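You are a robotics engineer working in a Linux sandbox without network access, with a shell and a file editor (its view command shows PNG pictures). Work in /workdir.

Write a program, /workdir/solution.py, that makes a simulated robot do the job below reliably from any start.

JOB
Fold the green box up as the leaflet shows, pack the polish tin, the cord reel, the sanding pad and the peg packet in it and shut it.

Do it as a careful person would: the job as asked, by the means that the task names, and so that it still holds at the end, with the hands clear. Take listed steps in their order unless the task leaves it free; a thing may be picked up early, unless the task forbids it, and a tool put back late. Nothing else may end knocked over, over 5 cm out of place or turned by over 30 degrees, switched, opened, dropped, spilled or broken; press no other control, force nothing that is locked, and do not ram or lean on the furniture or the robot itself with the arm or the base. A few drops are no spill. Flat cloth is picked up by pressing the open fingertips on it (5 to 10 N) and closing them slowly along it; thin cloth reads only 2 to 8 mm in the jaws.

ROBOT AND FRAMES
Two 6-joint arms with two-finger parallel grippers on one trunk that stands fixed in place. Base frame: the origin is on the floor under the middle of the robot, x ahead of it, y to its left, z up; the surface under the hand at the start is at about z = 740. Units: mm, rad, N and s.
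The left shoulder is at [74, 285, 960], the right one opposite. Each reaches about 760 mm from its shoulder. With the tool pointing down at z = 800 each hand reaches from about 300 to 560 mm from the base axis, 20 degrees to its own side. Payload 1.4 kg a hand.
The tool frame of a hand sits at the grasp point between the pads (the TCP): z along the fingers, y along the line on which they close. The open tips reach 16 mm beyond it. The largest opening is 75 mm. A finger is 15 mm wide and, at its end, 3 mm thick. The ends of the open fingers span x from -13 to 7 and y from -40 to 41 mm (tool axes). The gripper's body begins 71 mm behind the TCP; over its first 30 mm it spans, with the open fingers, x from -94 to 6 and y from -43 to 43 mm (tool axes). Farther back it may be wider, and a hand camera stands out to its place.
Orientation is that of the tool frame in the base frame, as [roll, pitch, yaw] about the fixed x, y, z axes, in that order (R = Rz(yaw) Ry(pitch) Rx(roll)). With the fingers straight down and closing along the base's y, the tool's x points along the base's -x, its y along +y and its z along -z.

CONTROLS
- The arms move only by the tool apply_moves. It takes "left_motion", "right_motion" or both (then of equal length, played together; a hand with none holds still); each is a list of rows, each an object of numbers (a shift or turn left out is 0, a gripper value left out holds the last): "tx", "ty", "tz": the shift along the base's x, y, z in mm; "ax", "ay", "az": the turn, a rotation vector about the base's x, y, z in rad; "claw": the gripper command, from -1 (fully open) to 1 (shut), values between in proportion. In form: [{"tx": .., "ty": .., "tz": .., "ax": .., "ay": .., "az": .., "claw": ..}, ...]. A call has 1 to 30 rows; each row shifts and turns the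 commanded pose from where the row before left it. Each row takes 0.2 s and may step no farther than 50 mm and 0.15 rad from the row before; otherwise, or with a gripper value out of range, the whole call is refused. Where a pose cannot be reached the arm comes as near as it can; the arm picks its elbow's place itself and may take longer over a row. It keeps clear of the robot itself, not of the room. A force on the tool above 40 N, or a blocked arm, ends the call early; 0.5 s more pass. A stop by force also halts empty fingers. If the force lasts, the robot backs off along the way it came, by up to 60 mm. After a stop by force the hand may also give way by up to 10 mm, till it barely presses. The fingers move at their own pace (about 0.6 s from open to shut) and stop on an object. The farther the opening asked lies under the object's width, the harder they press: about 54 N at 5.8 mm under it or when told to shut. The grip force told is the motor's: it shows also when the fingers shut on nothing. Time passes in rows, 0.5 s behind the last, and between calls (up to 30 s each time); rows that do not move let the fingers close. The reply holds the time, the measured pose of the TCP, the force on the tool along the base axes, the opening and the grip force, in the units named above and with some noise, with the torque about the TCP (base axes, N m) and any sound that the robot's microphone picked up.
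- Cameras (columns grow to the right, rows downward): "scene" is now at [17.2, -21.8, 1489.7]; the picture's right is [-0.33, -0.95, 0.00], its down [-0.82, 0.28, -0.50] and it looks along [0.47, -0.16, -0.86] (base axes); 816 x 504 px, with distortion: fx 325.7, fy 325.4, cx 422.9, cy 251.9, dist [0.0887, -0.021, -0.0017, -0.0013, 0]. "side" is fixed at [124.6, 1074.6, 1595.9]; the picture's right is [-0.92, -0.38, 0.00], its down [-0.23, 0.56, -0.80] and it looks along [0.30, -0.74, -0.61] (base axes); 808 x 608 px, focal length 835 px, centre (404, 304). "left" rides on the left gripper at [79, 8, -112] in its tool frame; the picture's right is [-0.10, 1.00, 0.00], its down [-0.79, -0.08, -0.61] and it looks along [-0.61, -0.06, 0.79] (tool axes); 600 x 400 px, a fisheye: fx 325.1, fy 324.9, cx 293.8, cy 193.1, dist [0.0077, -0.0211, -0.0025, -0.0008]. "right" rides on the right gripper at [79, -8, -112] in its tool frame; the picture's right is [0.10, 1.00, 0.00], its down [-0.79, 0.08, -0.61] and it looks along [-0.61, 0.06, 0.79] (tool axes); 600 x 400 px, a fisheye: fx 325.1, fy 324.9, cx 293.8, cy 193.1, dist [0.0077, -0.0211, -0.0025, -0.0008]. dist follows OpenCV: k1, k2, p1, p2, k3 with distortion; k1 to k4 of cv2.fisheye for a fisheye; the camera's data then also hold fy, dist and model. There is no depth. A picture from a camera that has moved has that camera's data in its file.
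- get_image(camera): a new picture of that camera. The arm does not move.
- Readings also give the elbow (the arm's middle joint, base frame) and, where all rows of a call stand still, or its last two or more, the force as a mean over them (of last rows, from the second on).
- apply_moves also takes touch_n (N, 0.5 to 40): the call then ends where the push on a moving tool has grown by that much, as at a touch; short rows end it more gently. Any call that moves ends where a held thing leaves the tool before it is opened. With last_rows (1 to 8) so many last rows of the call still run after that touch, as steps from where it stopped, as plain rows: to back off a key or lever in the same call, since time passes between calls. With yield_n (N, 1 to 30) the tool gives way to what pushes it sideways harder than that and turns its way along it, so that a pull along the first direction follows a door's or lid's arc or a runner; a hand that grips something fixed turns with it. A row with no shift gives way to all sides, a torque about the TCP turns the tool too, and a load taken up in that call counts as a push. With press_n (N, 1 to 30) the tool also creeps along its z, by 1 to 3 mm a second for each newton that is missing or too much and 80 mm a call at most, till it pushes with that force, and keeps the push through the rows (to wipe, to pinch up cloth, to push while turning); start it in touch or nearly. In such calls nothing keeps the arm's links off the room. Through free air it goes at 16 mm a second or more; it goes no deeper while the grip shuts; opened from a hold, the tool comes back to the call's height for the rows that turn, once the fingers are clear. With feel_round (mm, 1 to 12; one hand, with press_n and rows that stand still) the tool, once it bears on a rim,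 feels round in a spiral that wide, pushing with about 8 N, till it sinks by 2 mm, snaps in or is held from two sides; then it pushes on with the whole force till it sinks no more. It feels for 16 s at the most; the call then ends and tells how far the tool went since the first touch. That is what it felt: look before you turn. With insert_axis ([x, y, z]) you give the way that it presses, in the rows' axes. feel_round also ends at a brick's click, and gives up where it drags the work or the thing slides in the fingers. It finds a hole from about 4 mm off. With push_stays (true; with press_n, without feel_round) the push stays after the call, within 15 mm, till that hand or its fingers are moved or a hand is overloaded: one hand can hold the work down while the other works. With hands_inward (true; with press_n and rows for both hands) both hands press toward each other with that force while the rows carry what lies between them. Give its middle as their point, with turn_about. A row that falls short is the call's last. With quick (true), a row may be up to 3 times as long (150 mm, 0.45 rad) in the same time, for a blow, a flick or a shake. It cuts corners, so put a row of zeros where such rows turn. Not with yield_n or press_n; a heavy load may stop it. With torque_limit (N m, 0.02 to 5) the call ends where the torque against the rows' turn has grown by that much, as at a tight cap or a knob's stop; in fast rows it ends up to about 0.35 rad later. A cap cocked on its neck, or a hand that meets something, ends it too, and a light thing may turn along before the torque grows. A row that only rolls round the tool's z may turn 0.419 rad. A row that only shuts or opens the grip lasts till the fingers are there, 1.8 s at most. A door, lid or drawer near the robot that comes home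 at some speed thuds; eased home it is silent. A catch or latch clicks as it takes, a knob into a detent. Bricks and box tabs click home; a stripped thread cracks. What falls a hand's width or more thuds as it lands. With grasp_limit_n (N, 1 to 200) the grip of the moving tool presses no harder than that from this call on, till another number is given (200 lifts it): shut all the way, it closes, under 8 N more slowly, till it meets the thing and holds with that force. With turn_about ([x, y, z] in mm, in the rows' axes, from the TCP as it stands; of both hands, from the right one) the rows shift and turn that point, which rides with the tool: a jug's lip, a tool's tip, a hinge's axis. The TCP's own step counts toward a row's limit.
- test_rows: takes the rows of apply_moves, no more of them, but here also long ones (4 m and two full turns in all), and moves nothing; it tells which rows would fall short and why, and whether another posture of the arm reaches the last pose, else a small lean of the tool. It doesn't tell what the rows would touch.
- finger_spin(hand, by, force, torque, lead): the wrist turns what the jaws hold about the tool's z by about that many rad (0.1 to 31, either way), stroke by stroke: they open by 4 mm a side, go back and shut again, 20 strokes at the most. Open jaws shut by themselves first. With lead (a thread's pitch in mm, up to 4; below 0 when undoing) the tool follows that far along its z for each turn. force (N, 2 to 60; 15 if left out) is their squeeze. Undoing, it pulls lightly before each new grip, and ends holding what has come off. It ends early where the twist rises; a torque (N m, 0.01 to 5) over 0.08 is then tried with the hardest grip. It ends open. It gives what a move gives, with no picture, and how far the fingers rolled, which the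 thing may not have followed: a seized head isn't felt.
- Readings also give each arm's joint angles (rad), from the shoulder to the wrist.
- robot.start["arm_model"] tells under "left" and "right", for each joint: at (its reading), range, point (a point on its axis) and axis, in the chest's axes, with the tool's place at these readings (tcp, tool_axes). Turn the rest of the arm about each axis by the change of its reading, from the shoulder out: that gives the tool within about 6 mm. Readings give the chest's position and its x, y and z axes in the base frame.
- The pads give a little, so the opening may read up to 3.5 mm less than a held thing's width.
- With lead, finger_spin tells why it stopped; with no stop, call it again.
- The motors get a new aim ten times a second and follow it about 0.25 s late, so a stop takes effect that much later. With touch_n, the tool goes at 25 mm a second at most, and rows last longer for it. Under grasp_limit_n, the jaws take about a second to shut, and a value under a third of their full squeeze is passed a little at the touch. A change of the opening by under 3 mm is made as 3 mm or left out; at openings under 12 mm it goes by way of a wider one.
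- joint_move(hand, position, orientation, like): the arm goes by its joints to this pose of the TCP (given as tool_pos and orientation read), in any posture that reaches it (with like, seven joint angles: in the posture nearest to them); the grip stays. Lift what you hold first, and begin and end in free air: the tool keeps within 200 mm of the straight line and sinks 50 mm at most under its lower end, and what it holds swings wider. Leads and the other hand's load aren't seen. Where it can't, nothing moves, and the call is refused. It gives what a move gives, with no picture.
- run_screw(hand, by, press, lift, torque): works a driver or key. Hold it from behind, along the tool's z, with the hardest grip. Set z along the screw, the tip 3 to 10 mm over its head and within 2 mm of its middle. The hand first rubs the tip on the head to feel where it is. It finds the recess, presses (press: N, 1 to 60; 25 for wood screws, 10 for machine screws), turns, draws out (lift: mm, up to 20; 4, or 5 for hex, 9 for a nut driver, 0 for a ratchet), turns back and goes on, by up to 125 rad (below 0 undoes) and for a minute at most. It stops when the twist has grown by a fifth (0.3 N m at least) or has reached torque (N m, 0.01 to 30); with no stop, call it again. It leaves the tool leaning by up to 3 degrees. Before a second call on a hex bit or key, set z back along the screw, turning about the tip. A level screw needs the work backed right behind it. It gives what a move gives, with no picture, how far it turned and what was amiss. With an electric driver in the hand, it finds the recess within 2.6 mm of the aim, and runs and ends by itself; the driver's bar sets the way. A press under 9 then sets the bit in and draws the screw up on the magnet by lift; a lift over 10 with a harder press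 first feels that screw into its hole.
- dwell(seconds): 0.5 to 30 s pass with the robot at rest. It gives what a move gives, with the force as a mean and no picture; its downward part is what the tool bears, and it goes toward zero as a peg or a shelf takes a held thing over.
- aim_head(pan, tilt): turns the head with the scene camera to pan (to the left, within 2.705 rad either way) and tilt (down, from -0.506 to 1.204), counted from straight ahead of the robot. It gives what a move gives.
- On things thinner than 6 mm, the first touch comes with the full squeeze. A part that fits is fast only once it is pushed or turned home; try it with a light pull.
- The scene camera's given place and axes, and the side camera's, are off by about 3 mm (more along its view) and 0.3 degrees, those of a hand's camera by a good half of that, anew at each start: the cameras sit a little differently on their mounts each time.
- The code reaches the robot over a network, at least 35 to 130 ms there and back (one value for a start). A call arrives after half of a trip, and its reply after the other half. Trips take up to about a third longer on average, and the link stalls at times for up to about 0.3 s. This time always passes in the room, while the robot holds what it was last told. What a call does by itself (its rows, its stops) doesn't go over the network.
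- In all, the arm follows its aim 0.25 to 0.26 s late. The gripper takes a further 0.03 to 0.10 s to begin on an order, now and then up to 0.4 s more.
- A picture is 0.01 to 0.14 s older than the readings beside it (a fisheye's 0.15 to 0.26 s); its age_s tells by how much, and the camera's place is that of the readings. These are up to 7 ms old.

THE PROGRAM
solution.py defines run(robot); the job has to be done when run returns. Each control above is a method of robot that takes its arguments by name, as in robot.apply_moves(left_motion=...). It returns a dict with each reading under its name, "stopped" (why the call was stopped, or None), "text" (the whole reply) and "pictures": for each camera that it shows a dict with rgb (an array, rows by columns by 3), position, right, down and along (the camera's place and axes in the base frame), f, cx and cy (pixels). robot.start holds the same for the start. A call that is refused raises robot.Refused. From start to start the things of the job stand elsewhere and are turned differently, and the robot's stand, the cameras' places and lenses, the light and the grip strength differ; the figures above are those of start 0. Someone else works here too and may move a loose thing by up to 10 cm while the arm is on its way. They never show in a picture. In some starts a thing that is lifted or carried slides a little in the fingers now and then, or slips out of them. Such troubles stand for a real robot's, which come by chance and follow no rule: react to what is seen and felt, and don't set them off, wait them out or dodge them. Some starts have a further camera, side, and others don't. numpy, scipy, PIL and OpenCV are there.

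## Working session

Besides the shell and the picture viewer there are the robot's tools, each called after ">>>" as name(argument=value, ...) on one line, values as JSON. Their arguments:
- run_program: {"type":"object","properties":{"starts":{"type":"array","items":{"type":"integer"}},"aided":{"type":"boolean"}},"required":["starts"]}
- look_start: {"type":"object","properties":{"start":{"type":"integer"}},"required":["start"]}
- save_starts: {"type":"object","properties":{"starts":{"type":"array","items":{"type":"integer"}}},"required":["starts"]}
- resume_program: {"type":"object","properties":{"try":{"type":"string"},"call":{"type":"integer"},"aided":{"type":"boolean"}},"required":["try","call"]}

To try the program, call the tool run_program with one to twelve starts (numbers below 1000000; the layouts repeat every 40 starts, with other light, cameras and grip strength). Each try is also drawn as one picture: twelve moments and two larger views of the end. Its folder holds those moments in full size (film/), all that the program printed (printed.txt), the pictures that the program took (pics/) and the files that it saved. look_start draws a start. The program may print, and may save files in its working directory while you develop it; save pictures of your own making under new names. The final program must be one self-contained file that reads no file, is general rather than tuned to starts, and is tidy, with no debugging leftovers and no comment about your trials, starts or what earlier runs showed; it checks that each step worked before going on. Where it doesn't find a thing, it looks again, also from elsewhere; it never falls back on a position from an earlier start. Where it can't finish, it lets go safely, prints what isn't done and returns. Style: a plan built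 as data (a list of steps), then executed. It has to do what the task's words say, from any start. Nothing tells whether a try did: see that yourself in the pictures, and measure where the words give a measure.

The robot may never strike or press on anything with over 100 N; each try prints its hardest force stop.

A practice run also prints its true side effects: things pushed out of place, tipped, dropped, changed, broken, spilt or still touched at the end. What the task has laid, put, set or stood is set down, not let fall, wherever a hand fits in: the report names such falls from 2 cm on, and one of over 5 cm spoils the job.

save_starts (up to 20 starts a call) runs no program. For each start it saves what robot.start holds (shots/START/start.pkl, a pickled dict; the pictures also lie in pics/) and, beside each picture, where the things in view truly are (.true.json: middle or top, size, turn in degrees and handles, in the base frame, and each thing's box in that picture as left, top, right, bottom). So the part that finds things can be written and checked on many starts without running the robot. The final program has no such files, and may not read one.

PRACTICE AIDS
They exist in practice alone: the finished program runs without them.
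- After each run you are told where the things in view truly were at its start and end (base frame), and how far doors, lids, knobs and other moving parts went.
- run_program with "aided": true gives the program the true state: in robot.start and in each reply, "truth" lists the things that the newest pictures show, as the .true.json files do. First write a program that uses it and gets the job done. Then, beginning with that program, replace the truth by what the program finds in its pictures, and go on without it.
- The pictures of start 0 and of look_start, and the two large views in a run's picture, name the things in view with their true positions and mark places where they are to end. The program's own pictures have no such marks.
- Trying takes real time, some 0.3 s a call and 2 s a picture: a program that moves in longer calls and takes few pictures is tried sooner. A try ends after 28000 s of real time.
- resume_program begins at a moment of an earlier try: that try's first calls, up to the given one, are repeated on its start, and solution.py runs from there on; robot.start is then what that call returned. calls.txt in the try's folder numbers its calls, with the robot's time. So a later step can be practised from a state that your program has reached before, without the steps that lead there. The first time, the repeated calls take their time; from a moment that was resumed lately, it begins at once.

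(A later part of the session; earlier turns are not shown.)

```bash
cd /workdir && cat src/p4.py && sed -n 1,400p src/p5.py
```

```text
# ---------------------------------------------------------------- getting ready

def survey(rig):
    """Find the blank, the bench's edge and what else stands there."""
    rig.park(*HANDS)
    for pan, tilt in ((0, 1.0), (0.4, 0.9), (-0.4, 0.9)):
        rig.call('aim_head', pan=pan, tilt=tilt)
        view = rig.look('scene')
        fits = [rig.follow([view], search_box(view, rig.box, np.arange(start, start + 180, 6))[1]) for start in (-90, 90)]
        box, share = max(fits, key=lambda fit: fit[1])
        if share > 0.6:
            rig.box, rig.colours['scene'] = box.but({'yaw': wrap(box['yaw'])}), list(bench_colours(view, box))
            rig.go(RIGHT, Key(BENCH, (310, -130, 190), lean(0, 10), 75), step=45)
            rig.bench = Bench([view, rig.look('scene')], rig.colour('scene'), box)
            return
    raise Trouble('the blank is not found')


def viewpoints(rig, hand, count):
    """Postures, as unlike each other as can be, in which a hand's camera has a good view of the blank."""
    arm, chance, found = rig.arms[hand], np.random.default_rng(len(rig.sightings)), []
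    for u, v, far, toward, tilt, spin in chance.uniform((-60, -120, 170, -180, 0, -110), (60, 260, 340, 180, 40, 110), (2500, 6)):
        R = lean(toward, tilt, spin)
        along = R @ arm.mount[:3, 2]
        key = Key(np.eye(4), at(rig.box.frame, (u, v, 0)) - far * along + R @ (TIP - arm.mount[:3, 3]), R, 75)
        wrist = at(key.pose, (-44, 0, -166))
        if along[2] < -0.6 and 70 < key.p[2] - TABLE < 150 and min(key.p[0], wrist[0]) > 250 and \
                wrist[1] * np.sign(SHOULDER[hand][1]) > -130 and rig.fits(hand, key, 12):
            found.append((arm.joints(key.pose), key))
    chosen = found[:1]
    while len(chosen) < min(count, len(found)):
        chosen.append(max(found, key=lambda view: min(norm(view[0] - q) for q, _ in chosen)))
    return [key for _, key in sorted(chosen, key=lambda view: view[0][5])]


def calibrate(rig, count):
    """Learn the errors of the arms and the head by looking at the flat blank, whose shape is known."""
    rig.park(*HANDS)
    rig.track()
    known, views = len(rig.sightings), [('scene', rig.look('scene'))]
    rig.placements.append(rig.box)
    rig.sight(*views[0])
    for hand in HANDS:
        for key in viewpoints(rig, hand, count):
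            if rig.allowed(hand, key):
                rig.go(hand, key, key.but(rows=2), step=40)
                views.append((hand, rig.look(hand)))
                rough = sum(sighting[0] == hand for sighting in rig.sightings) < 4
                if rig.sight(*views[-1], rough) and rough:
                    rig.adjust()
        rig.park(hand)
    for _ in range(2):
        rig.box = rig.placements[-1] = rig.adjust()
        del rig.sightings[known:]
        for view in views:
            rig.sight(*view)
    box = rig.adjust()
    rig.track()
    if norm(apart(rig.box.frame, box.frame)) > 6:
        del rig.sightings[known:]
        raise Trouble('the blank has moved')
    if min(sum(sighting[0] == hand for sighting in rig.sightings) for hand in HANDS) < count * 0.6 - 0.4 * rig.retry:
        raise Trouble('too few views of the blank')


# ---------------------------------------------------------------- moving the box

WORK_Y, SUPPORT = 10, 95
SUPPORT_FOR = {NEAR: SUPPORT, FAR: 62}
INWARD = {LEFT: -90, RIGHT: 90}
HEEL = (5, 0, 16)


def work_x(rig, support=SUPPORT):
    """Where the box is best worked on, with at least so much bench before its middle."""
    edge = rig.bench.edge(WORK_Y)
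    return max(np.clip(edge + 155, 378, 385), edge + support, 394 * (support > SUPPORT))


def route(rig, x, y=WORK_Y):
    """Places by which the box can be slid to its work place, clear of what stands there and safely on the bench."""
    box, middle = rig.box, vec(0, 60, 0)
    X, Y = np.meshgrid(np.arange(200, 661, 15.), np.arange(-100, 501, 15.), indexing='ij')
    grid = np.stack([X, Y, 0 * X], -1)
    rim = box.but({'x': 0, 'y': 0, 'yaw': 0}).place(RIM_PANEL, RIM_POINT)[::8] - middle
    ends = at(box.frame, middle), at(flat(x, y), middle)
    options = []
    for turn in (-wrap(box['yaw']), -wrap(box['yaw']) + 360 * np.sign(wrap(box['yaw']))):
        count = int(max(abs(turn) / 10, norm((ends[1] - ends[0])[:2]) / 25)) + 1
        cost, totals = norm((grid - ends[0])[..., :2], axis=-1) ** 2, []
        for t in np.linspace(0, 1, count + 1)[1:]:
            points = grid[:, :, None] + rim @ rz(box['yaw'] + t * turn).T
            faults = (25 - rig.bench.clearance(points).min(-1), np.minimum(rig.bench.edge(Y) + 85, x - 5) - X, 130 - points[..., 0].min(-1))
            totals.append(cost)
            cost = minimum_filter(cost, 5) + sum(np.maximum(fault, 0) ** 2 for fault in faults) + 30 + \
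                norm((grid - ends[0] - t * (ends[1] - ends[0]))[..., :2], axis=-1) ** 2 / 100
        spots = [ends[1]]
        for total in totals[:0:-1]:
            near = np.abs(grid - spots[-1])[..., :2].max(-1) < 38
            spots.append(grid[near][total[near].argmin()])
        yaws = box['yaw'] + turn * np.linspace(0, 1, count + 1)[1:]
        frames = [BENCH @ flat(*spot[:2], yaw) @ flat(*-middle[:2]) for spot, yaw in zip(spots[::-1], yaws)]
        options.append((cost[norm((grid - ends[1])[..., :2], axis=-1) < 12].min(), [box.frame] + frames))
    return min(options, key=lambda option: option[0])[1]


def facing(hand, tilt):
    """The turn of a hand that reaches in from its own side."""
    return lean(INWARD[hand], tilt, INWARD[hand])


class Grip:
    """A way for a hand to stand astride a standing side, near its crease."""

    def __init__(self, hand, su, v, spin=None, tilt=30):
        spin = INWARD[hand] if spin is None else spin
        self.hand, self.su, self.v, self.R = hand, su, v, lean(spin, tilt, spin)

    def key(self, frame, opening=3, angle=90, push=0, **more):
        point = (self.su * (86.5 + 8 * cos(angle)), self.v, HALF + 8 * sin(angle))
        return Key(frame, point, ry(self.su * (90 - angle)) @ self.R, opening, (0, 0, -push), HEEL, grip=opening <= 3, **more)

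    def take(self, rig):
        frame = rig.box.frame
        rig.hover(self.hand, self.key(frame, 58), 100)
        rig.go(self.hand, self.key(frame, 58), self.key(frame, 16, rows=4), self.key(frame, rows=5), grasp_limit_n=200)
        if not 1 < rig.opening(self.hand) < 5:
            raise Trouble('the side is not in the fingers')


def standing(rig):
    return [su for su in SIDE if rig.box[SIDE[su]] > 35]


def choose_grip(rig, frames):
    """The grip that can follow the route farthest, and the part of the route that it can follow."""
    def ease(grip, frame):
        key = grip.key(frame)
        if key.p[0] < 255 or not rig.fits(grip.hand, key) or not rig.fits(grip.hand, key.over(100)):
            return 0
        return min(room(rig.arms[grip.hand].joints(key.pose)), 30)

    choices = []
    for way in product(HANDS, standing(rig), (-35, 35), (-90, 90), (30, 8)):
        grip = Grip(*way)
        eases = list(takewhile(bool, (ease(grip, frame) for frame in frames)))
        if len(eases) > 1:
            choices.append((len(eases) + min(eases) / 40 + 0.1 * (grip.hand == LEFT), grip, frames[:len(eases)]))
    for _, grip, part in sorted(choices, key=lambda choice: -choice[0]):
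        rig.park(*[hand for hand in HANDS if hand != grip.hand])
        if rig.allowed(grip.hand, grip.key(part[0]).over(100), *map(grip.key, part[::3] + part[-1:]), grip.key(part[-1]).over(100)):
            return grip, part
    raise OutOfReach('the box is out of reach')


def tow(rig, frames):
    """Take the box by a standing side and bring it along its route, as far as one hand can follow."""
    grip, frames = choose_grip(rig, frames)
    grip.take(rig)
    bias = rig.servo(grip.hand, [grip.key(frame, rows=2) for frame in frames], mask=LEVEL, step=14)
    end, opened = frames[-1], grip.key(frames[-1], 50, rows=5)
    rig.go(grip.hand, opened.but(bias), opened.over(100))
    rig.expect({'x': end[0, 3], 'y': end[1, 3], 'yaw': np.degrees(np.arctan2(end[1, 0], end[0, 0]))})


def place_box(rig, support=SUPPORT, y=WORK_Y):
    """Bring the box to where both hands can work on it, aiming off by what the last tow has missed."""
    def placed(slack):
        return -14 - slack < x - rig.box['x'] < 5 + slack and abs(rig.box['y'] - y) < 20 + slack and \
            abs(wrap(rig.box['yaw'])) < 7 + slack / 3

    x, beyond = work_x(rig, support), 2
    for slack in (0, 0, 0, 1, 3, 5, 7, 9):
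        if placed(slack):
            return
        try:
            tow(rig, route(rig, x + beyond, y))
        except OutOfReach:
            if rig.last[LEFT].grip or rig.last[RIGHT].grip or not placed(9):
                raise
            return
        rig.park(*HANDS)
        rig.track()
        if abs(rig.box['y'] - y) < 30 and abs(wrap(rig.box['yaw'])) < 10:
            beyond = np.clip(beyond + 0.8 * (x - rig.box['x'] + 3), -20, 20)
    raise Trouble('the box will not go to its place')


def slide(rig, hand, start, shift, force):
    """Press the fingertips on something and draw it along."""
    down = vec(0, 0, -force)
    push = down + 0.45 * force * shift / norm(shift)
    rig.hover(hand, start, 95)
    rig.go(hand, start.but(vec(0, 0, 12)), start.but(push=down, rows=4), start.but(push=push, rows=2),
           start.but(shift, push=push), start.but(shift, push=down, rows=3), step=12)
    rig.lift(hand)


def nudge_blank(rig):
    """Slide the flat blank toward where the left hand can raise a side."""
    shift = vec(work_x(rig, 163) - rig.box['x'], 0.3 * (170 - rig.box['y']), 0) * 1.3
    for tilt, (u, v) in product((10, 30), ((0, 60), (-60, 60), (60, 60))):
        start = Key(rig.box.frame, (u, v, 3), rz(-rig.box['yaw']) @ lean(0, tilt), 0)
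        if rig.fits(LEFT, start) and rig.fits(LEFT, start.but(shift)):
            slide(rig, LEFT, start, shift, 8)
            rig.expect({'x': rig.box['x'] + 0.7 * shift[0], 'y': rig.box['y'] + 0.7 * shift[1]})
            rig.park(LEFT)
            rig.track()
            return
    raise Trouble('the blank is out of reach')


# ---------------------------------------------------------------- moving the things

GRASP = (0, 0, 13)


def in_box(rig, place):
    return np.abs(at(inv(rig.box.frame), (*place[:2], TABLE))[:2]).max() < 72 and rig.box['front wall'] > 80


def find_things(rig):
    """Bring the places of the things up to date; missing ones are looked for by the hand's camera too."""
    rig.park(*HANDS)
    view = rig.look('scene')
    places = {name: rig.spot(name, 'scene', view, (140, 840), (-600, 500)) for name in THINGS}
    for x, y in [(rig.box['x'] - 30, rig.box['y'] - 30), *product((300, 480), (-420, -220))]:
        missing = [name for name, place in places.items() if place is None]
        key = Key(BENCH, (x, y, 140), lean(0, 10 if x < 400 else 25), 75)
        if missing and rig.fits(RIGHT, key):
            rig.go(RIGHT, key, key.but(rows=2), step=40)
            view = rig.look(RIGHT)
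            places.update({name: rig.spot(name, RIGHT, view, (x - 120, x + 360), (y - 220, y + 220)) for name in missing})
    rig.things = {name: place for name, place in places.items() if place is not None}


def outline_gap(points, name, place):
    """How near some points come to a thing."""
    hull = footprint(name, *place)[:, :2].astype(np.float32)
    return -max(cv2.pointPolygonTest(hull, (float(x), float(y)), True) for x, y, *_ in points)


def fingers_free(rig, name, key):
    """Whether the open fingers come down clear of the other things and of the box's standing parts."""
    points = at(key.pose, [(x, side * (key.opening / 2 + y), 8) for x in (-22, -5, 10) for side in (-1, 1) for y in (0, 8)])
    rim = rig.box.place(RIM_PANEL, RIM_POINT)
    return (norm(points[:, None, :2] - rim[rim[:, 2] > TABLE + 10, :2], axis=-1) > 6).all() and \
        all(outline_gap(points, other, place) > 5 for other, place in rig.things.items() if other != name)


def find_grasp(rig, name, goals, tilts):
    """Keys to take a thing where it stands and to set it down at the first goal (a frame) that can be served.

    An oblong thing may be taken somewhat askew: it turns straight as the fingers shut.
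    """
    x, y, yaw = rig.things[name]
    for askew, tilt, opening in product((0, 15, -15, 30, -30), tilts, (75, THINGS[name][1] + 16)):
        if opening < 75 and askew or is_round(name) and askew not in (0, 15):
            continue
        for spin in sorted(askew + (np.arange(-120, 121, 30) if is_round(name) else wrap(yaw, 180) + vec(-180, 0, 180)), key=abs):
            take = Key(BENCH, (x, y, 7 + 2 * HALF * in_box(rig, (x, y))), lean(spin, tilt, spin), opening, tip=GRASP)
            if rig.fits(RIGHT, take) and rig.fits(RIGHT, take.over(75)) and fingers_free(rig, name, take):
                leaves = (Key(goal, (0, 0, 7), lean(0, tilt), tip=GRASP) for goal in goals)
                leave = next((key for key in leaves if rig.fits(RIGHT, key) and rig.fits(RIGHT, key.over(85))), None)
                if leave and rig.allowed(RIGHT, take.over(75), take.but(vec(-8, 0, 0)), take.over(75), leave.over(85), leave):
                    return take, leave
    return None


def close_in(rig, name, goals, tilts):
    """Bring the open hand over a thing and check its place with the hand's camera; gives the grasp, if there is one."""
    for _ in range(5):
        grasp = find_grasp(rig, name, goals, tilts)
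        if not grasp:
            return None
        (take, leave), (x, y, yaw) = grasp, rig.things[name]
        rig.hover(RIGHT, take.back(60), 75 + 20 * (rig.retry % 3))
        rig.wait(0.5)
        place = rig.spot(name, RIGHT, rig.look(RIGHT), (x - 130, x + 130), (y - 130, y + 130))
        if place is None:
            break
        shift, turn = vec(*place[:2] - (x, y), 0), 0 if is_round(name) else wrap(place[2] - yaw, 180)
        rig.things[name] = vec(*place[:2], yaw + turn)
        if norm(shift) < 15 and abs(turn) < 18:
            return take.but(shift, R=rz(turn) @ take.R), leave
    raise Trouble(f'the {name} is not where it was')


def carry(rig, name, grasp, height):
    """Take the thing that lies under the hand and set it down."""
    (take, leave), width = grasp, THINGS[name][1]
    rig.go(RIGHT, take.over(65), take.over(35), take.but(rows=3))
    miss = rig.miss(RIGHT, take)
    if miss[2] < -7:
        rig.go(RIGHT, take.over(75))
        raise Trouble(f'the fingers do not get down beside the {name}')
    if norm(miss[:2]) > 2:
        rig.go(RIGHT, take.but(np.clip(0.9 * LEVEL @ miss, -6, 6), rows=3))
    rig.go(RIGHT, rig.last[RIGHT].but(grip=True, rows=6), grasp_limit_n=20)
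    if not width - 8 < rig.opening(RIGHT) < width + 4:
        raise Trouble(f'the {name} is not in the fingers')
    leave = leave.but(grip=True)
    rig.go(RIGHT, take.over(height, grip=True), leave.over(height), retries=0)
    rig.sync(RIGHT)
    rig.go(RIGHT, leave.but(vec(0, 0, 10)), leave.but(push=vec(0, 0, -1.5), rows=3), retries=0)
< truncated lines 309-467 >
...          span, keys = min(wide, rig.opening(hand) + 7), lift(*np.linspace(0.5, top, 4)[1:])
            rig.go(hand, rig.last[hand].but(grip=False, opening=span, rows=3), key(dip, span, load, rows=4), retries=0)
            rig.go(hand, *keys, keys[-1].but(grip=False, opening=wide, rows=1), key(top, wide, 6, rows=2), retries=0)

    def rock(squeeze, turns):
        land(-2, 0)
        rig.go(hand, key(-2, wide - 9, load, 3, toe=0, rows=5, grip=True), grasp_limit_n=squeeze, retries=0)
        spans = [rig.opening(hand)]
        while spans[-1] > inset + 7 and (len(spans) <= turns or spans[-4] - spans[-1] > 5) and \
                rig.miss(hand, key(-2, spans[-1], 0, toe=0)) @ crease.frame[:3, 0] < inset + 3:
            rig.go(hand, key(-2, spans[-1] - 4, load, 2, toe=0, pitch=13 * (-1) ** len(spans), rows=4, grip=True), retries=0)
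            spans.append(rig.opening(hand))
        for press, pitch in ((12, 0), (5, 10), (5, -10)):
            if 4.5 < rig.opening(hand) < inset + 14:
                rig.go(hand, key(0, 3, press + 2, x=0, toe=0, pitch=pitch, rows=6, grip=True),
                       key(0, 3, press - 2, x=0, toe=0, rows=3, grip=True), grasp_limit_n=22, retries=0)

    wide, load, origin = min(75, length + inset + 8), 19, rig.box.frame
    crease.suit(rig, hand, inset)
    for turn in range(8):
        dip, firmer = (-2.8, -2, -3.5)[(rig.retry + turn // 2) % 3], 5 * ((rig.retry + turn // 4) % 2)
        rig.hover(hand, key(dip, wide, 0), 75)
        try:
            rock(min(12.5 + 0.7 * (turn + rig.retry), 18), 6 + 2 * (turn > 1)) if turn % 2 else prise()
        except Stopped:
            load = max(load - 1.5, 14.5)
        span = rig.opening(hand)
        if 1.2 < span < 14:
            return crease.centre_on(rig, hand)
        loose = rig.last[hand].but(grip=False, opening=min(span + 12, wide), push=vec(0, 0, -5), rows=3)
        rig.go(hand, loose, loose.over(25, rows=2), key(0, wide, 0).over(100), key(0, wide, 0).over(100, rows=3), grasp_limit_n=200)
        rig.track(hand, scans=[{name: (0, 70)}])
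        crease.follow(rig.box)
        x, y, _ = at(crease.frame, (inset - wide - 4, 0, 0))
        if turn and (norm((rig.box.frame - origin)[:2, 3]) > 15 or x < rig.bench.edge(y)):
            break
    raise Trouble('the flap has not come up')


def break_crease(rig, hand, crease, roll):
    """Bend a pinched flap beyond upright, so that it keeps standing."""
    rig.go(hand, crease.key((0, 3), 0, 14, push=(0, -8), rows=4), crease.key((0, 3), 0, 2.8, push=(0, -8), rows=4, grip=True), grasp_limit_n=200)
    rig.go(hand, crease.key((0, 4), -roll, 2.8, push=(0, -8), rows=6, grip=True))
    rig.wait(3)
    rig.go(hand, crease.key((0, 4), 0, 2.8, push=(0, -5), rows=4, grip=True))


def raise_flap(rig, name, place, length, inset):
    """Make a flap stand up on its own; place gives its crease, as for Crease."""
    def angle():
        crease = Crease(rig.box, *place)
        rig.go(LEFT, crease.suit(rig, LEFT, inset)[0].but(rows=3), step=40)
        rig.track(LEFT, scans=[{name: (0, 100)}] if rig.retry or rig.box[name] else [])
        return rig.box[name]

    rig.park(RIGHT)
    if angle() < 54:
        crease = Crease(rig.box, *place)
        pinch_up(rig, LEFT, name, crease, length, inset)
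        break_crease(rig, LEFT, crease, 30)
        rig.go(LEFT, crease.key((0, 3), 0, 40, push=(0, -3), rows=4), crease.key((0, 75), 0, 40))
        rig.expect({name: 65})
        if angle() < 35:
            raise Trouble(f'the {name} is not up')


def sweep(rig, hand, crease, tilt, radius, rest, top, presses=(), brace=0):
    """Push a standing flap far over with the shut fingers, since it springs back by over a third."""
    def key(angle, force=0, off=4.5, **more):
        normal = vec(sin(angle), cos(angle))
        point = vec(-radius * cos(angle), HALF + radius * sin(angle)) - off * normal
        return crease.key((point[0], max(point[1], 7)), brace * ramp(angle, 70, 130), 0, push=force * normal, pitch=tilt, **more)

    def spring(angle):
        return max(0, 220 * np.radians(angle - max(60, 0.58 * angle)) / radius)

    def reached():
        x, _, z = at(inv(crease.frame) @ rig.tool(hand), TIP)
        return np.degrees(np.arctan2(z - HALF, -x) + 4.5 / np.hypot(x, z))

    rest = min(rest, 66)
    start = crease.key((-(radius + 10) * cos(rest) - 18, (radius + 10) * sin(rest) - 9), 0, 0, pitch=tilt)
    rig.hover(hand, start, 95)
    rig.go(hand, start)
    angle, bias = 90, rig.servo(hand, [key(90, 3)], mask=crease.plane, gain=1, step=8)
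    for _ in range(7):
        *angles, angle = np.linspace(angle, min(reached() + 24, top), 5)[1:]
        bias = rig.servo(hand, [key(a, spring(a)) for a in (*angles, angle)], bias, passes=1, mask=crease.plane, gain=1, step=8)
        if reached() > top - 9:
            break
    for angle, force in presses:
        pressing = key(angle, force, rows=4).but(bias * (1, 1, 0))
        with suppress(Stopped):
            rig.go(hand, pressing, pressing, step=8, retries=0)
    rig.wait(3)
    rig.go(hand, *[key(a, 0.4 * spring(a)) for a in np.linspace(angle - 8, 58, 6)], key(58).over(95), step=12)


def swing_ear(rig, hand, name, su, sv, top):
    """Push an ear of a held side in, far enough that it springs back to square."""
    def key(angle, off=7, force=0):
        T = rig.box.but({SIDE[su]: 86, name: angle}).panels()[name]
        point = at(inv(rig.box.frame) @ T, (su * 103.5, sv * 123.3, -off))
        return Key(rig.box.frame, point, facing(hand, 35), 0).but(push=T[:3, 2] * (force, force, 0))

    reached, bias = max(-80, min(rig.box[name] - 36, 60)), 0
    rig.hover(hand, key(reached), 100)
    rig.go(hand, key(reached))
    for angle in (a for a in (40, 100, top - 20, top) if a > reached):
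        keys = [key(a, force=1.5) for a in np.linspace(reached, angle, 6)[1:]]
        bias, reached = rig.servo(hand, keys, bias, passes=1 + (angle == top), step=10), angle
    rig.wait(4)
    rig.go(hand, key(120), key(95, 9), key(75, 12), key(75, 12).over(100), step=15)


# ---------------------------------------------------------------- the leaflet's steps

def side_crease(su, v, spin):
    return su * 86.5, v, 90 + 90 * su, spin


def side_to_raise(rig, pitch):
    """The flat side that the left hand can best raise where the blank lies now, leaning no more than given, and its crease."""
    choices = []
    for su, v, spin in product([su for su in SIDE if su not in standing(rig)], (40, 0, -40), (-90, 90)):
        crease, (x, y, _) = Crease(rig.box, *side_crease(su, v, spin)), at(rig.box.frame, (su * 148, v, 0))
        keys = crease.suit(rig, LEFT, 20)
        ease = rig.ease(LEFT, *keys)
        if ease > 3 and crease.pitch <= pitch and x > rig.bench.edge(y) and all(rig.fits(LEFT, key, 0) for key in keys):
            choices.append((0.3 * crease.pitch - ease + 4 * su * (-1) ** (rig.retry // 2) + 0.02 * v * np.sign(spin), su, side_crease(su, v, spin), keys))
    choices.sort(key=lambda choice: choice[0])
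    return next(((su, place) for _, su, place, keys in choices if rig.allowed(LEFT, *keys, margin=8)), (None, None))


def raise_sides(rig, count):
    """Raise so many of the sides: the first where the blank lies, so that the box can be towed by it."""
    for y, pitch in ((0, 10), (70, 16), (130, 16), (180, 22), (180, 28))[rig.retry % 3:]:
        if len(standing(rig)) < count:
            if standing(rig):
                place_box(rig, 157 if FAR in standing(rig) else SUPPORT_FOR[FAR], WORK_Y + y)
            rig.park(RIGHT)
            su, place = side_to_raise(rig, pitch if standing(rig) else pitch + 12)
            if place:
                raise_flap(rig, SIDE[su], place, 48, 20)
            elif not standing(rig):
                nudge_blank(rig)
    if len(standing(rig)) < count:
        raise Trouble('a side is out of reach')


def set_side(rig, su):
    name, ears = SIDE[su], (FRONT_EAR[su], BACK_EAR[su])
    if rig.retry:
        inspect(rig, {name: (0, 105)})
        raise_sides(rig, 2)
    for harder in (0, 3):
        place_box(rig, SUPPORT_FOR[su])
        hold_down(rig, LEFT, 58)
        rig.track(RIGHT)
        sweep(rig, RIGHT, Crease(rig.box, *side_crease(su, -28, INWARD[RIGHT])), 30, 36, rig.box[name], 132,
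              ((142, 10), (150, 16), (155, 22 + harder)), 18 * (su == FAR))
        rig.expect({name: 94, **dict.fromkeys(ears, -42)})
        inspect(rig, {name: (60, 105)}, *[{ear: (-60, 10)} for ear in ears])
        if rig.box[name] > 86:
            return
    raise Trouble(f'the {name} does not stay upright')


def fold_ear(rig, su, sv):
    name, top, least = (BACK_EAR[su], 165, 88) if sv > 0 else (FRONT_EAR[su], 154, 76)
    hand, holder = (LEFT, RIGHT) if sv > 0 else (RIGHT, LEFT)
    for further in (0, 6):
        place_box(rig, SUPPORT_FOR[su])
        release = hold_side(rig, holder, su, 85, -55 if sv > 0 else 35)
        rig.track(hand)
        swing_ear(rig, hand, name, su, sv, top + further)
        stand_by(rig, hand)
        rig.go(holder, *release)
        rig.expect({SIDE[su]: 90, name: least + 8})
        inspect(rig, {name: (-60, 115)})
        if abs(rig.box[name]) < 15:
            # In line with its side, an ear cannot be told from the edge of the flat wall beside it.
            inspect(rig, {name: (15, 115)})
        if rig.box[name] > least:
            return
    raise Trouble(f'the {name} does not stay in')


def raise_front(rig):
    """Crease the inner wall, and draw the front wall up by it."""
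    def key(angle, roll, force=0):
        x, z = 48.1 * vec(-cos(angle), sin(angle)) + 6.8 * vec(-cos(angle + 10), sin(angle + 10))
        return front.key((x + HALF, z + 3.4), -roll, 2.8, push=(force * sin(angle), force * cos(angle)), rows=3, grip=True)

    if rig.box['front wall'] < 18:
        place_box(rig)
        inner = Crease(rig.box, 0, -141.4, 90, 0)
        pinch_up(rig, RIGHT, 'inner wall', inner, 47, 21, 29)
        break_crease(rig, RIGHT, inner, 35)
        rig.expect({'inner wall': 84, 'wall top': 6})
        rig.track(LEFT)
        release = hold_side(rig, LEFT, NEAR, 90, 35)
        rig.track()
        front = Crease(rig.box, 0, -86.5, 90, 0)
        rig.go(RIGHT, key(20, 0, 3), key(40, 5, 3), key(60, 12, 3), key(75, 18, 3))
        rig.wait(2)
        rig.go(RIGHT, key(60, 12), key(40, 8), front.key((-26, 39), -8, 30, rows=3), front.key((-16, 105), -8, 30))
        stand_by(rig, RIGHT)
        rig.go(LEFT, *release)
        rig.expect({'front wall': 36, 'inner wall': 56})
        inspect(rig, {'front wall': (0, 70)}, {'inner wall': (0, 90)})
    if rig.box['front wall'] < 18 or rig.box['inner wall'] < 30:
        raise Trouble('the front wall is not up')


def roll_front(rig):
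    """Stand the front wall against the ears and roll the inner wall over them, with the fingers as a peg."""
    place_box(rig)
    release = hold_side(rig, LEFT, NEAR, 90, 35)
    rig.track(RIGHT)
    front = Crease(rig.box, 5, -86.5, 90, 0)
    across = np.eye(3) - np.outer(front.frame[:3, 0], front.frame[:3, 0])
    rig.hover(RIGHT, front.key((-95, 20), 55, 46, -1), 100)
    rig.go(RIGHT, front.key((-85, 20), 55, 46, -1), front.key((-45, 24), 55, 46, -1))
    bias = rig.servo(RIGHT, [front.key((-1, 30), 55, 46, -1, (5, 0))], mask=across, step=8)
    for height, inner, push, pitch in ((30, (30, 56), (5, -3), 5), (28, (32, 42), (4, -4), 12),
                                       (24, (28, 30), (3, -4), 20), (22, (19, 22), (2, -4), 28)):
        bias = rig.servo(RIGHT, [front.peg((-1, height), inner, push=push, pitch=pitch)], bias, mask=across, limit=10, step=8)
    rig.go(RIGHT, front.key((-1, 20), 0, 9, -1, (0, -8), 28, rows=5, grip=True), grasp_limit_n=20)
    front.centre_on(rig, RIGHT)
    if rig.opening(RIGHT) > 14:
        rig.go(RIGHT, *[front.key((0, 20), 0, 10, pitch=pitch, tip=TIP, rows=4, grip=True) for pitch in (28, 28, 18, 28, 18, 28)], grasp_limit_n=200)
    rig.go(RIGHT, front.key((0, 20), 0, 10, push=(0, -4), pitch=28, tip=TIP, rows=3, grip=True))
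    rig.go(LEFT, *release)
    rig.expect({'front wall': 91, 'wall top': 57, 'inner wall': 122, FRONT_EAR[NEAR]: 90, FRONT_EAR[FAR]: 90})
    if not 6 < rig.opening(RIGHT) < 24:
        raise Trouble('the inner wall has not rolled over')
    return front


def lock_front(rig):
    """With the fingertips on the floor as a stop for the inner wall, press on the wall's top till the tabs click."""
    def stop(v, z, push=(0, 0, 0), **more):
        return Key(rig.box.frame, (-25, v, z), lean(-90, 46), 9, push, **more)

    def press(x, tilt):
        def key(z, force=0, rows=4):
            return front.key((x, z), tilt, 0, push=(0.1 * force, -force), rows=rows)

        bias = rig.servo(RIGHT, [key(62)], passes=1, mask=LEVEL, gain=1)
        rig.go(RIGHT, key(60, rows=2).but(bias), key(54, 6).but(bias))
        if rig.miss(RIGHT, key(54))[2] < 10.5:
            rig.go(RIGHT, *[key(z, force).but(bias) for z, force in ((53, 12), (52, 20), (51, 27), (51, 27))])
        rig.go(RIGHT, key(54, rows=5).but(bias), key(62))

    front, heard = roll_front(rig), len(rig.sounds)
    rig.track()
    rig.go(LEFT, stop(110, 120), stop(40, 90), stop(-52, 25), step=30)
    rig.sync(LEFT)
    rig.go(LEFT, stop(-63, 16), stop(-72, 16, (0, -3, 0), rows=4), stop(-72, 8, (0, -3, -4), rows=3), stop(-72, 8, (0, -3, -15), rows=3))
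    front.centre_on(rig, RIGHT)
    rig.go(RIGHT, *[front.key((0, z), 0, 28, pitch=28, tip=TIP, rows=rows) for z, rows in ((20, 4), (70, 1))], grasp_limit_n=200)
    front.spin -= 55
    rig.hover(RIGHT, front.key((2, 72), 4, 0), 72)
    for x, opening in ((2, 14), (3, 18), (1, 22), (2, 26)):
        if len(rig.sounds) < heard + 2:
            rig.go(LEFT, rig.last[LEFT].but(opening=opening))
            press(x, 4)
    rig.go(RIGHT, front.key((-15, 90), 6, 0))
    rig.go(LEFT, stop(-66, 12, rows=4), stop(-40, 40), stop(0, 100))
    if len(rig.sounds) < heard + 2:
        rig.expect({'front wall': 52, 'wall top': 35, 'inner wall': 71})
        raise Trouble('the tabs have not clicked')
    stand_by(rig, LEFT)
    rig.hover(RIGHT, front.key((3, 70), -8, 0), 70)
    press(3, -8)
    rig.expect({'front wall': 90, 'wall top': 90, 'inner wall': 90})
    inspect(rig, {'front wall': (30, 95)})
    if rig.box['front wall'] < 80:
        raise Trouble('the front wall does not stay upright')


def wing_crease(su, v):
    return su * 82, v, 90 + 90 * su, INWARD[LEFT]


def raise_lid_flap(rig, name, place):
    if rig.box[name] < 35:
        place_box(rig, 146 if name == WING[NEAR] else SUPPORT)
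    raise_flap(rig, name, place, 40, 24)


def set_wing(rig, su):
    name = WING[su]
    for top in (168, 174):
        place_box(rig)
        hold_down(rig, RIGHT, 152)
        rig.track(LEFT)
        sweep(rig, LEFT, Crease(rig.box, *wing_crease(su, 250)), 25, 30, rig.box[name], top)
        rig.expect({name: 95})
        inspect(rig, {name: (60, 115)})
        if rig.box[name] > 87:
            return
    raise Trouble(f'the {name} does not stay upright')
```

```bash
cd /workdir && cat runs/106_start235/printed.txt | tail -30; cat runs/106_start205/printed.txt | tail -30; ls runs/106_start235/pics | tail -30; ls runs/106_start205/pics | tail -30
```

```text
63 s: clear the way
155 s: raise one side
214 s: tow the blank to its place
236 s: calibrate
306 s: raise the other side
372 s: set the far side upright
412 s: set the near side upright
476 s: fold the far back ear in
518 s: fold the near back ear in
561 s: fold the far front ear in
603 s: fold the near front ear in
646 s: raise the front wall
769 s: roll the inner wall over and lock it
870 s: raise the near wing
948 s: raise the far wing
1024 s: raise the tuck
1082 s: set the far wing upright
1138 s: set the near wing upright
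1172 s: pack the cord reel
1202 s: pack the sanding pad
1227 s: pack the peg packet
1252 s:   the peg packet is out of reach
1259 s:   the peg packet is out of reach
1266 s:   the peg packet is out of reach
1272 s:   the peg packet is out of reach
1279 s:   the peg packet is out of reach
1285 s:   the peg packet is out of reach
1290 s:   the peg packet is out of reach
1296 s:   the peg packet is out of reach
Stopped: the peg packet is out of reach. Not done: pack the peg packet; pack the polish tin; shut the lid; take the hands away
65 s: clear the way
165 s: raise one side
228 s: tow the blank to its place
251 s: calibrate
326 s: raise the other side
414 s: set the far side upright
455 s: set the near side upright
560 s: fold the far back ear in
602 s: fold the near back ear in
643 s: fold the far front ear in
685 s: fold the near front ear in
728 s: raise the front wall
853 s: roll the inner wall over and lock it
959 s: raise the near wing
1059 s: raise the far wing
1133 s: raise the tuck
1190 s: set the far wing upright
1232 s: set the near wing upright
1267 s: pack the cord reel
1304 s: pack the sanding pad
1333 s: pack the peg packet
1357 s:   the peg packet is out of reach
1364 s:   the peg packet is out of reach
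1369 s:   the peg packet is out of reach
1375 s:   the peg packet is out of reach
1381 s:   the peg packet is out of reach
1387 s:   the peg packet is out of reach
1394 s:   the peg packet is out of reach
1401 s:   the peg packet is out of reach
Stopped: the peg packet is out of reach. Not done: pack the peg packet; pack the polish tin; shut the lid; take the hands away
743_scene.json
743_scene.png
744_scene.json
744_scene.png
745_scene.json
745_scene.png
750_scene.json
750_scene.png
751_scene.json
751_scene.png
752_scene.json
752_scene.png
756_scene.json
756_scene.png
757_scene.json
757_scene.png
758_scene.json
758_scene.png
761_scene.json
761_scene.png
762_scene.json
762_scene.png
763_scene.json
763_scene.png
766_scene.json
766_scene.png
767_scene.json
767_scene.png
768_scene.json
768_scene.png
786_scene.json
786_scene.png
787_scene.json
787_scene.png
788_scene.json
788_scene.png
792_scene.json
792_scene.png
793_scene.json
793_scene.png
794_scene.json
794_scene.png
798_scene.json
798_scene.png
799_scene.json
799_scene.png
800_scene.json
800_scene.png
805_scene.json
805_scene.png
806_scene.json
806_scene.png
807_scene.json
807_scene.png
812_scene.json
812_scene.png
813_scene.json
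813_scene.png
814_scene.json
814_scene.png
```

```bash
cd /workdir && sed -n '/^def carry/,$p' src/p4.py; sed -n '/^PLACES/,$p' src/p5.py | head -90
```

```text
def carry(rig, name, grasp, height):
    """Take the thing that lies under the hand and set it down."""
    (take, leave), width = grasp, THINGS[name][1]
    rig.go(RIGHT, take.over(65), take.over(35), take.but(rows=3))
    miss = rig.miss(RIGHT, take)
    if miss[2] < -7:
        rig.go(RIGHT, take.over(75))
        raise Trouble(f'the fingers do not get down beside the {name}')
    if norm(miss[:2]) > 2:
        rig.go(RIGHT, take.but(np.clip(0.9 * LEVEL @ miss, -6, 6), rows=3))
    rig.go(RIGHT, rig.last[RIGHT].but(grip=True, rows=6), grasp_limit_n=20)
    if not width - 8 < rig.opening(RIGHT) < width + 4:
        raise Trouble(f'the {name} is not in the fingers')
    leave = leave.but(grip=True)
    rig.go(RIGHT, take.over(height, grip=True), leave.over(height), retries=0)
    rig.sync(RIGHT)
    rig.go(RIGHT, leave.but(vec(0, 0, 10)), leave.but(push=vec(0, 0, -1.5), rows=3), retries=0)
    rig.go(RIGHT, leave.but(grip=False, opening=rig.opening(RIGHT) + 11, rows=4), leave.over(110, grip=False))


def draw_nearer(rig, name):
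    """Slide a thing that cannot be grasped where it stands, with the fingertips hooked over its far edge."""
    x, y, yaw = rig.things[name]
    away = vec(x, y) - SHOULDER[RIGHT][:2]
    toward, length = np.degrees(np.arctan2(away[1], away[0])), np.clip(norm(away) - 510, 60, 150)
    for turn, tilt, share in product((0, 25, -25, 50, -50, 90, -90), (40, 50, 60, 66), (1, 0.6)):
        way = vec(cos(toward + turn), sin(toward + turn), 0)
        rim = max(d for d in range(45) if outline_gap([vec(x, y, 0) + d * way], name, (x, y, yaw)) < 0)
        start = Key(BENCH, vec(x, y, 12) + (rim + 16) * way, lean(toward, tilt, toward - 90), 0)
        shift = -share * (length + 16) * way
        track = vec(x, y, 0) + np.linspace(0, 1, 6)[1:, None] * shift
        free = all(outline_gap(track, other, place) > 40 for other, place in rig.things.items() if other != name)
        keys = [start.over(95), start, start.but(shift), start.but(shift).over(110)]
        if free and box_gap(track, [rig.box.frame]) > 35 and all(rig.fits(RIGHT, key, 4) for key in keys) and rig.allowed(RIGHT, *keys):
            return slide(rig, RIGHT, start, shift, 3)
    raise Trouble(f'the {name} is out of reach')


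def box_gap(points, frames):
    """How near some points come to the flat blank at any of these places."""
    rim = np.concatenate([at(frame, RIM_POINT[::4]) for frame in frames])
    return norm(np.asarray(points)[:, None, :2] - rim[:, :2], axis=-1).min()


def in_the_way(rig, points, frames):
    """Whether some points lie where the box is to pass, or where the hands work round it; each retry asks for less room."""
    (x, y), slack = np.asarray(points).T[:2], 8 * rig.retry
    return box_gap(points, frames) < 30 - slack / 3 or \
        ((x > work_x(rig) - 175) & (x < work_x(rig, 157) + 175 - slack) & (y > WORK_Y - 255 + slack)).any()


def set_aside(rig, name, frames):
    """Move a thing to a free spot out of the way, where it can be taken well."""
    def crowding(spot):
        return max(0, 2 * (rig.bench.edge(spot[1]) + 55 - spot[0]), 75 - rig.bench.clearance(spot),
                   *[1.5 * (58 - outline_gap([spot], other, place)) for other, place in rig.things.items() if other != name])

    x, y, _ = rig.things[name]
    spots = [spot for spot in product(range(340, 620, 15), range(-470, -100, 15))
             if crowding(spot) < 18 and not in_the_way(rig, footprint(name, *spot, 0, 15), frames)]
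    if not spots:
        raise Trouble(f'there is no room for the {name}')
    spots.sort(key=lambda spot: np.hypot(spot[0] - x, 0.5 * (spot[1] - y)) + abs(spot[0] - 440)
               + 10 * max(0, 65 - rig.bench.clearance(spot, sure=True)) + 30 * crowding(spot))
    grasp = close_in(rig, name, [BENCH @ flat(*spot) for spot in spots], (10, 22, 0, -15, 33, 42))
    if grasp:
        carry(rig, name, grasp, 45)
    else:
        draw_nearer(rig, name)


def clear_way(rig):
    """Set the things aside that lie where the box is to be worked on."""
    frames = route(rig, work_x(rig) + 2)
    for _ in range(10):
        find_things(rig)
        names = [name for name, place in rig.things.items() if in_the_way(rig, footprint(name, *place), frames)]
        if not names:
            return
        set_aside(rig, min(names, key=lambda name: norm(rig.things[name][:2] - SHOULDER[RIGHT][:2])), frames)
    raise Trouble('the things are still in the way')
PLACES = {'cord reel': (41, -32), 'sanding pad': (33, 40), 'peg packet': (-28, -34), 'polish tin': (-38, 38)}


def misplaced(rig, name):
    """Whether a thing lies so far off its place that it would hinder its neighbours or the lid's wings."""
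    x, y, yaw = rig.things[name]
    u, v = at(inv(rig.box.frame), (x, y, TABLE))[:2] - PLACES[name]
    return abs(u) > 7 or abs(v) > 11 or not is_round(name) and abs(wrap(yaw - rig.box['yaw'], 180)) > 14


def pack(rig, name):
    """Set a thing down in its place in the box; take it anew if it has come to lie there in any other way."""
    carried = 0
    for _ in range(6):
        rig.park(*HANDS)
        rig.track()
        find_things(rig)
        if name not in rig.things:
            raise Trouble(f'the {name} is not found')
        if carried and not misplaced(rig, name):
            return
        grasp = close_in(rig, name, [rig.box.frame @ pose(np.eye(3), (*PLACES[name], 2 * HALF))], (20, 26, 15))
        if carried and not misplaced(rig, name) or in_box(rig, rig.things[name]) and (carried > 1 or not grasp):
            return
        if grasp:
            carry(rig, name, grasp, 72)
            carried += 1
        else:
            set_aside(rig, name, [rig.box.frame])
    raise Trouble(f'the {name} cannot be taken')


def on_lid(wall, lid, length, off=0):
    """A point of the lid in the back crease's plane, for the slopes of the back wall and the lid."""
    return vec(-48 * cos(wall) - length * cos(lid) - off * sin(lid), HALF + 48 * sin(wall) + length * sin(lid) - off * cos(lid))


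def find_lid(rig, *hands):
    """Look how the back wall and the lid stand; gives where the lid ends, in the back crease's plane."""
    stand_by(rig, *hands)
    rig.track(*HANDS, scans=[{'back wall': (0, 90), 'lid': (0, 95)}, {'tuck': (20, 100)}])
    return on_lid(rig.box['back wall'], rig.box['back wall'] + rig.box['lid'], 163)


def raise_lid(rig, end):
    """Draw the lid and the back wall up by the tuck, so that a hand can get behind them."""
    def key(angle, tilt, opening=3, depth=8, dx=0, **more):
        point = (on_lid(angle, angle, 163) if angle else end) + depth * vec(sin(tilt), cos(tilt)) + (dx, 0)
        return back.key(point, -tilt, opening, tip=(3, 0, 16), **more)

    back = Crease(rig.box, 15, 86.5, -90, 0, 38)
    rig.hover(LEFT, key(0, 0, 44, dx=-8), 90 + end[1])
    rig.go(LEFT, key(0, 0, 44, dx=-6), key(0, 0, 14, dx=-2, rows=3), key(0, 0, rows=5, grip=True), grasp_limit_n=200)
    if not 1 < rig.opening(LEFT) < 5:
        raise Trouble('the tuck is not in the fingers')
    angles = [angle for angle in (10, 20, 30, 40, 50, 60, 70, 78) if 211 * sin(angle) > end[1]]
    rig.go(LEFT, *[key(angle, max(0, 0.88 * angle - 30), grip=True) for angle in angles], step=15)
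    rig.wait(2)
    rig.go(LEFT, key(65, 30, grip=True), key(55, 22, grip=True), key(45, 15, grip=True), key(45, 15, 40, rows=4), key(45, 15, 40, 60), step=15)
    rig.go(LEFT, back.key((-250, 230), 0, 60))
    rig.expect({'back wall': 24})


def push_lid_over(rig):
    """From behind, push the back wall upright and the lid over the box; gives the means to hold the lid at a slope."""
    def key(wall, lid, length, tilt, opening, force, **more):
        return back.key(on_lid(wall, lid, length, 3), tilt, opening, push=(force * sin(lid), force * cos(lid)), **more)

    def peg(slope):
        """One fingertip keeps the back wall upright while the other bears on the lid."""
        return back.peg((-4, 32), on_lid(90, slope, 55, 1.5), push=(spring * sin(slope), spring * cos(slope)), rows=3)

    back, spring = Crease(rig.box, 0, 86.5, -90, 0), np.clip(2.5 - rig.box['lid'] / 27, 0.5, 2.5)
    rig.go(LEFT, back.key((-280, 120), 58, 0, pitch=25), back.key((-255, 42), 58, 0, pitch=25), step=30)
    rig.sync(LEFT)
    rig.go(LEFT, back.key((-170, 42), 58, 0))
    slopes = ((38, 40), (45, 50), (61, 65), (68, 75), (78, 85), (85, 95))
    rig.go(LEFT, *[key(wall, lid, 145, 58, 0, 0.5) for wall, lid in slopes], step=15)
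    rig.go(LEFT, key(88, 95, 90, 55, 0, 1), key(90, 95, 55, 55, 0, 1.5), key(90, 95, 55, 55, 60, 1.5, rows=5), step=15)
    rig.go(LEFT, *[key(90, lid, 55, 55, 60, spring, rows=3) for lid in (110, 125)], peg(138), step=8)
    return peg


def tuck_in(rig, peg):
    """Bring the lid to where its tuck hangs just over the front wall, then press the tuck back and down behind that."""
    def key(x, z, push=(0, 0), opening=30, rows=3):
        return back.key((x, z), -58, opening, push=push, rows=rows)

    slope, back = 152 - 3 * min(rig.retry, 3), Crease(rig.box, 0, 86.5, -90, 0)
    rig.go(LEFT, peg(slope - 6), peg(slope), step=8)
```

```bash
cd /workdir && sed -n '/def spot/,/^    def [a-z]*(/p' src/p3.py; sed -n '/def track/,/def spot/p' src/p3.py | head -80; tail -75 runs/106_start235/calls.txt | cut -c1-150; ls runs/106_start235/pics | grep png | tail -45 | tr '\n' ' '; ls runs/106_start205/pics | grep png | tail -45 | tr '\n' ' '
```

```text
    def spot(self, name, camera, view, x, y):
        """Look for a thing on the bench within x and y; gives its place, or None."""
        top = Map(view, x, y, THINGS[name][2], 2)
        free = (top.points[..., 0] > self.bench.edge(top.points[..., 1]) - 20) & (self.bench.clearance(top.points) > -10)
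        signs = [(2 * like * free - 1) * top.shown for like in likeness(name, top, self.colour(camera), self.box)]
        score, *place = search_thing(name, top, *signs)
        return vec(*place) if score > LEAST_FIT[name] else None
    def track(self, *hands, scans=()):
        """Bring the box up to date: its place and its folds; scans name folds to be sought anew, and between which angles."""
        views = [self.look(name) for name in ('scene', *hands)]
        box, share = self.follow(views, self.box)
        if share < 0.5:
            found = self.follow(views, search_box(views[0], self.box, self.box['yaw'] + np.arange(-60, 61, 6))[1])
            if found[1] > max(0.55, share):
                box, share = found
        for ranges in scans:
            box = scan_folds(views, box, ranges)
        if scans:
            box, share = self.follow(views, box)
        if share < 0.35:
            raise Trouble('the box is not seen')
        self.box = box

    @staticmethod
    def follow(views, box):
        spread = {'x': 10, 'y': 10, 'yaw': 4, **{name: 3 for name in NAMES if box[name]}}
        box, _, share = fit_box(views, box, spread)
        return box, share

    def expect(self, folds):
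        self.box = self.box.but(folds)

    def spot(self, name, camera, view, x, y):
658 1203.5 s get_image
659 1203.6 s get_image
660 1205.1 s test_rows
661 1207.3 s apply_moves
662 1208.3 s dwell
663 1208.4 s get_image
664 1210.5 s apply_moves
665 1214.6 s apply_moves
666 1219.8 s apply_moves
667 1221.5 s apply_moves
668 1223.9 s apply_moves
669 1226.9 s apply_moves
670 1227.0 s get_image
671 1227.1 s get_image
672 1228.7 s get_image
673 1228.8 s get_image
674 1230.3 s test_rows
675 1231.9 s apply_moves
676 1233.0 s dwell
677 1233.0 s get_image
678 1235.1 s apply_moves
679 1236.3 s apply_moves
680 1240.9 s apply_moves
681 1245.3 s apply_moves
682 1247.0 s apply_moves
683 1249.4 s apply_moves
684 1252.2 s apply_moves
685 1252.3 s get_image
686 1252.5 s get_image
687 1255.7 s apply_moves
688 1257.4 s apply_moves
689 1258.2 s apply_moves
690 1259.0 s apply_moves
691 1259.0 s get_image
692 1259.2 s get_image
693 1259.3 s get_image
694 1262.6 s apply_moves
695 1264.2 s apply_moves
696 1265.0 s apply_moves
697 1265.7 s apply_moves
698 1265.8 s get_image
699 1266.0 s get_image
700 1266.1 s get_image
701 1269.4 s apply_moves
702 1271.0 s apply_moves
703 1271.7 s apply_moves
704 1272.5 s apply_moves
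705 1272.6 s get_image
706 1272.7 s get_image
707 1272.9 s get_image
708 1276.1 s apply_moves
709 1277.7 s apply_moves
710 1278.5 s apply_moves
711 1279.3 s apply_moves
712 1279.3 s get_image
713 1279.5 s get_image
714 1279.7 s get_image
715 1282.9 s apply_moves
716 1284.5 s apply_moves
717 1285.3 s apply_moves
718 1285.3 s get_image
719 1285.5 s get_image
720 1285.7 s get_image
721 1288.9 s apply_moves
722 1290.5 s apply_moves
723 1290.5 s get_image
724 1290.7 s get_image
725 1290.9 s get_image
726 1294.1 s apply_moves
727 1295.7 s apply_moves
728 1295.7 s get_image
729 1295.9 s get_image
730 1296.0 s get_image
731 1299.3 s apply_moves
732 1300.9 s apply_moves
641_left.png 656_scene.png 657_left.png 658_right.png 661_scene.png 662_left.png 676_scene.png 677_left.png 678_right.png 681_scene.png 682_scene.png 686_right.png 694_scene.png 695_scene.png 696_scene.png 697_scene.png 701_right.png 708_scene.png 709_scene.png 710_scene.png 711_scene.png 715_right.png 723_scene.png 724_scene.png 729_scene.png 730_scene.png 731_scene.png 736_scene.png 737_scene.png 738_scene.png 743_scene.png 744_scene.png 745_scene.png 750_scene.png 751_scene.png 752_scene.png 756_scene.png 757_scene.png 758_scene.png 761_scene.png 762_scene.png 763_scene.png 766_scene.png 767_scene.png 768_scene.png 698_scene.png 699_left.png 700_right.png 703_scene.png 704_left.png 718_scene.png 719_left.png 720_right.png 723_scene.png 724_scene.png 728_right.png 735_scene.png 736_scene.png 740_right.png 743_scene.png 744_scene.png 748_right.png 755_scene.png 756_scene.png 757_scene.png 758_scene.png 762_right.png 769_scene.png 770_scene.png 775_scene.png 776_scene.png 777_scene.png 780_scene.png 781_scene.png 782_scene.png 786_scene.png 787_scene.png 788_scene.png 792_scene.png 793_scene.png 794_scene.png 798_scene.png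 799_scene.png 800_scene.png 805_scene.png 806_scene.png 807_scene.png 812_scene.png 813_scene.png 814_scene.png 
```

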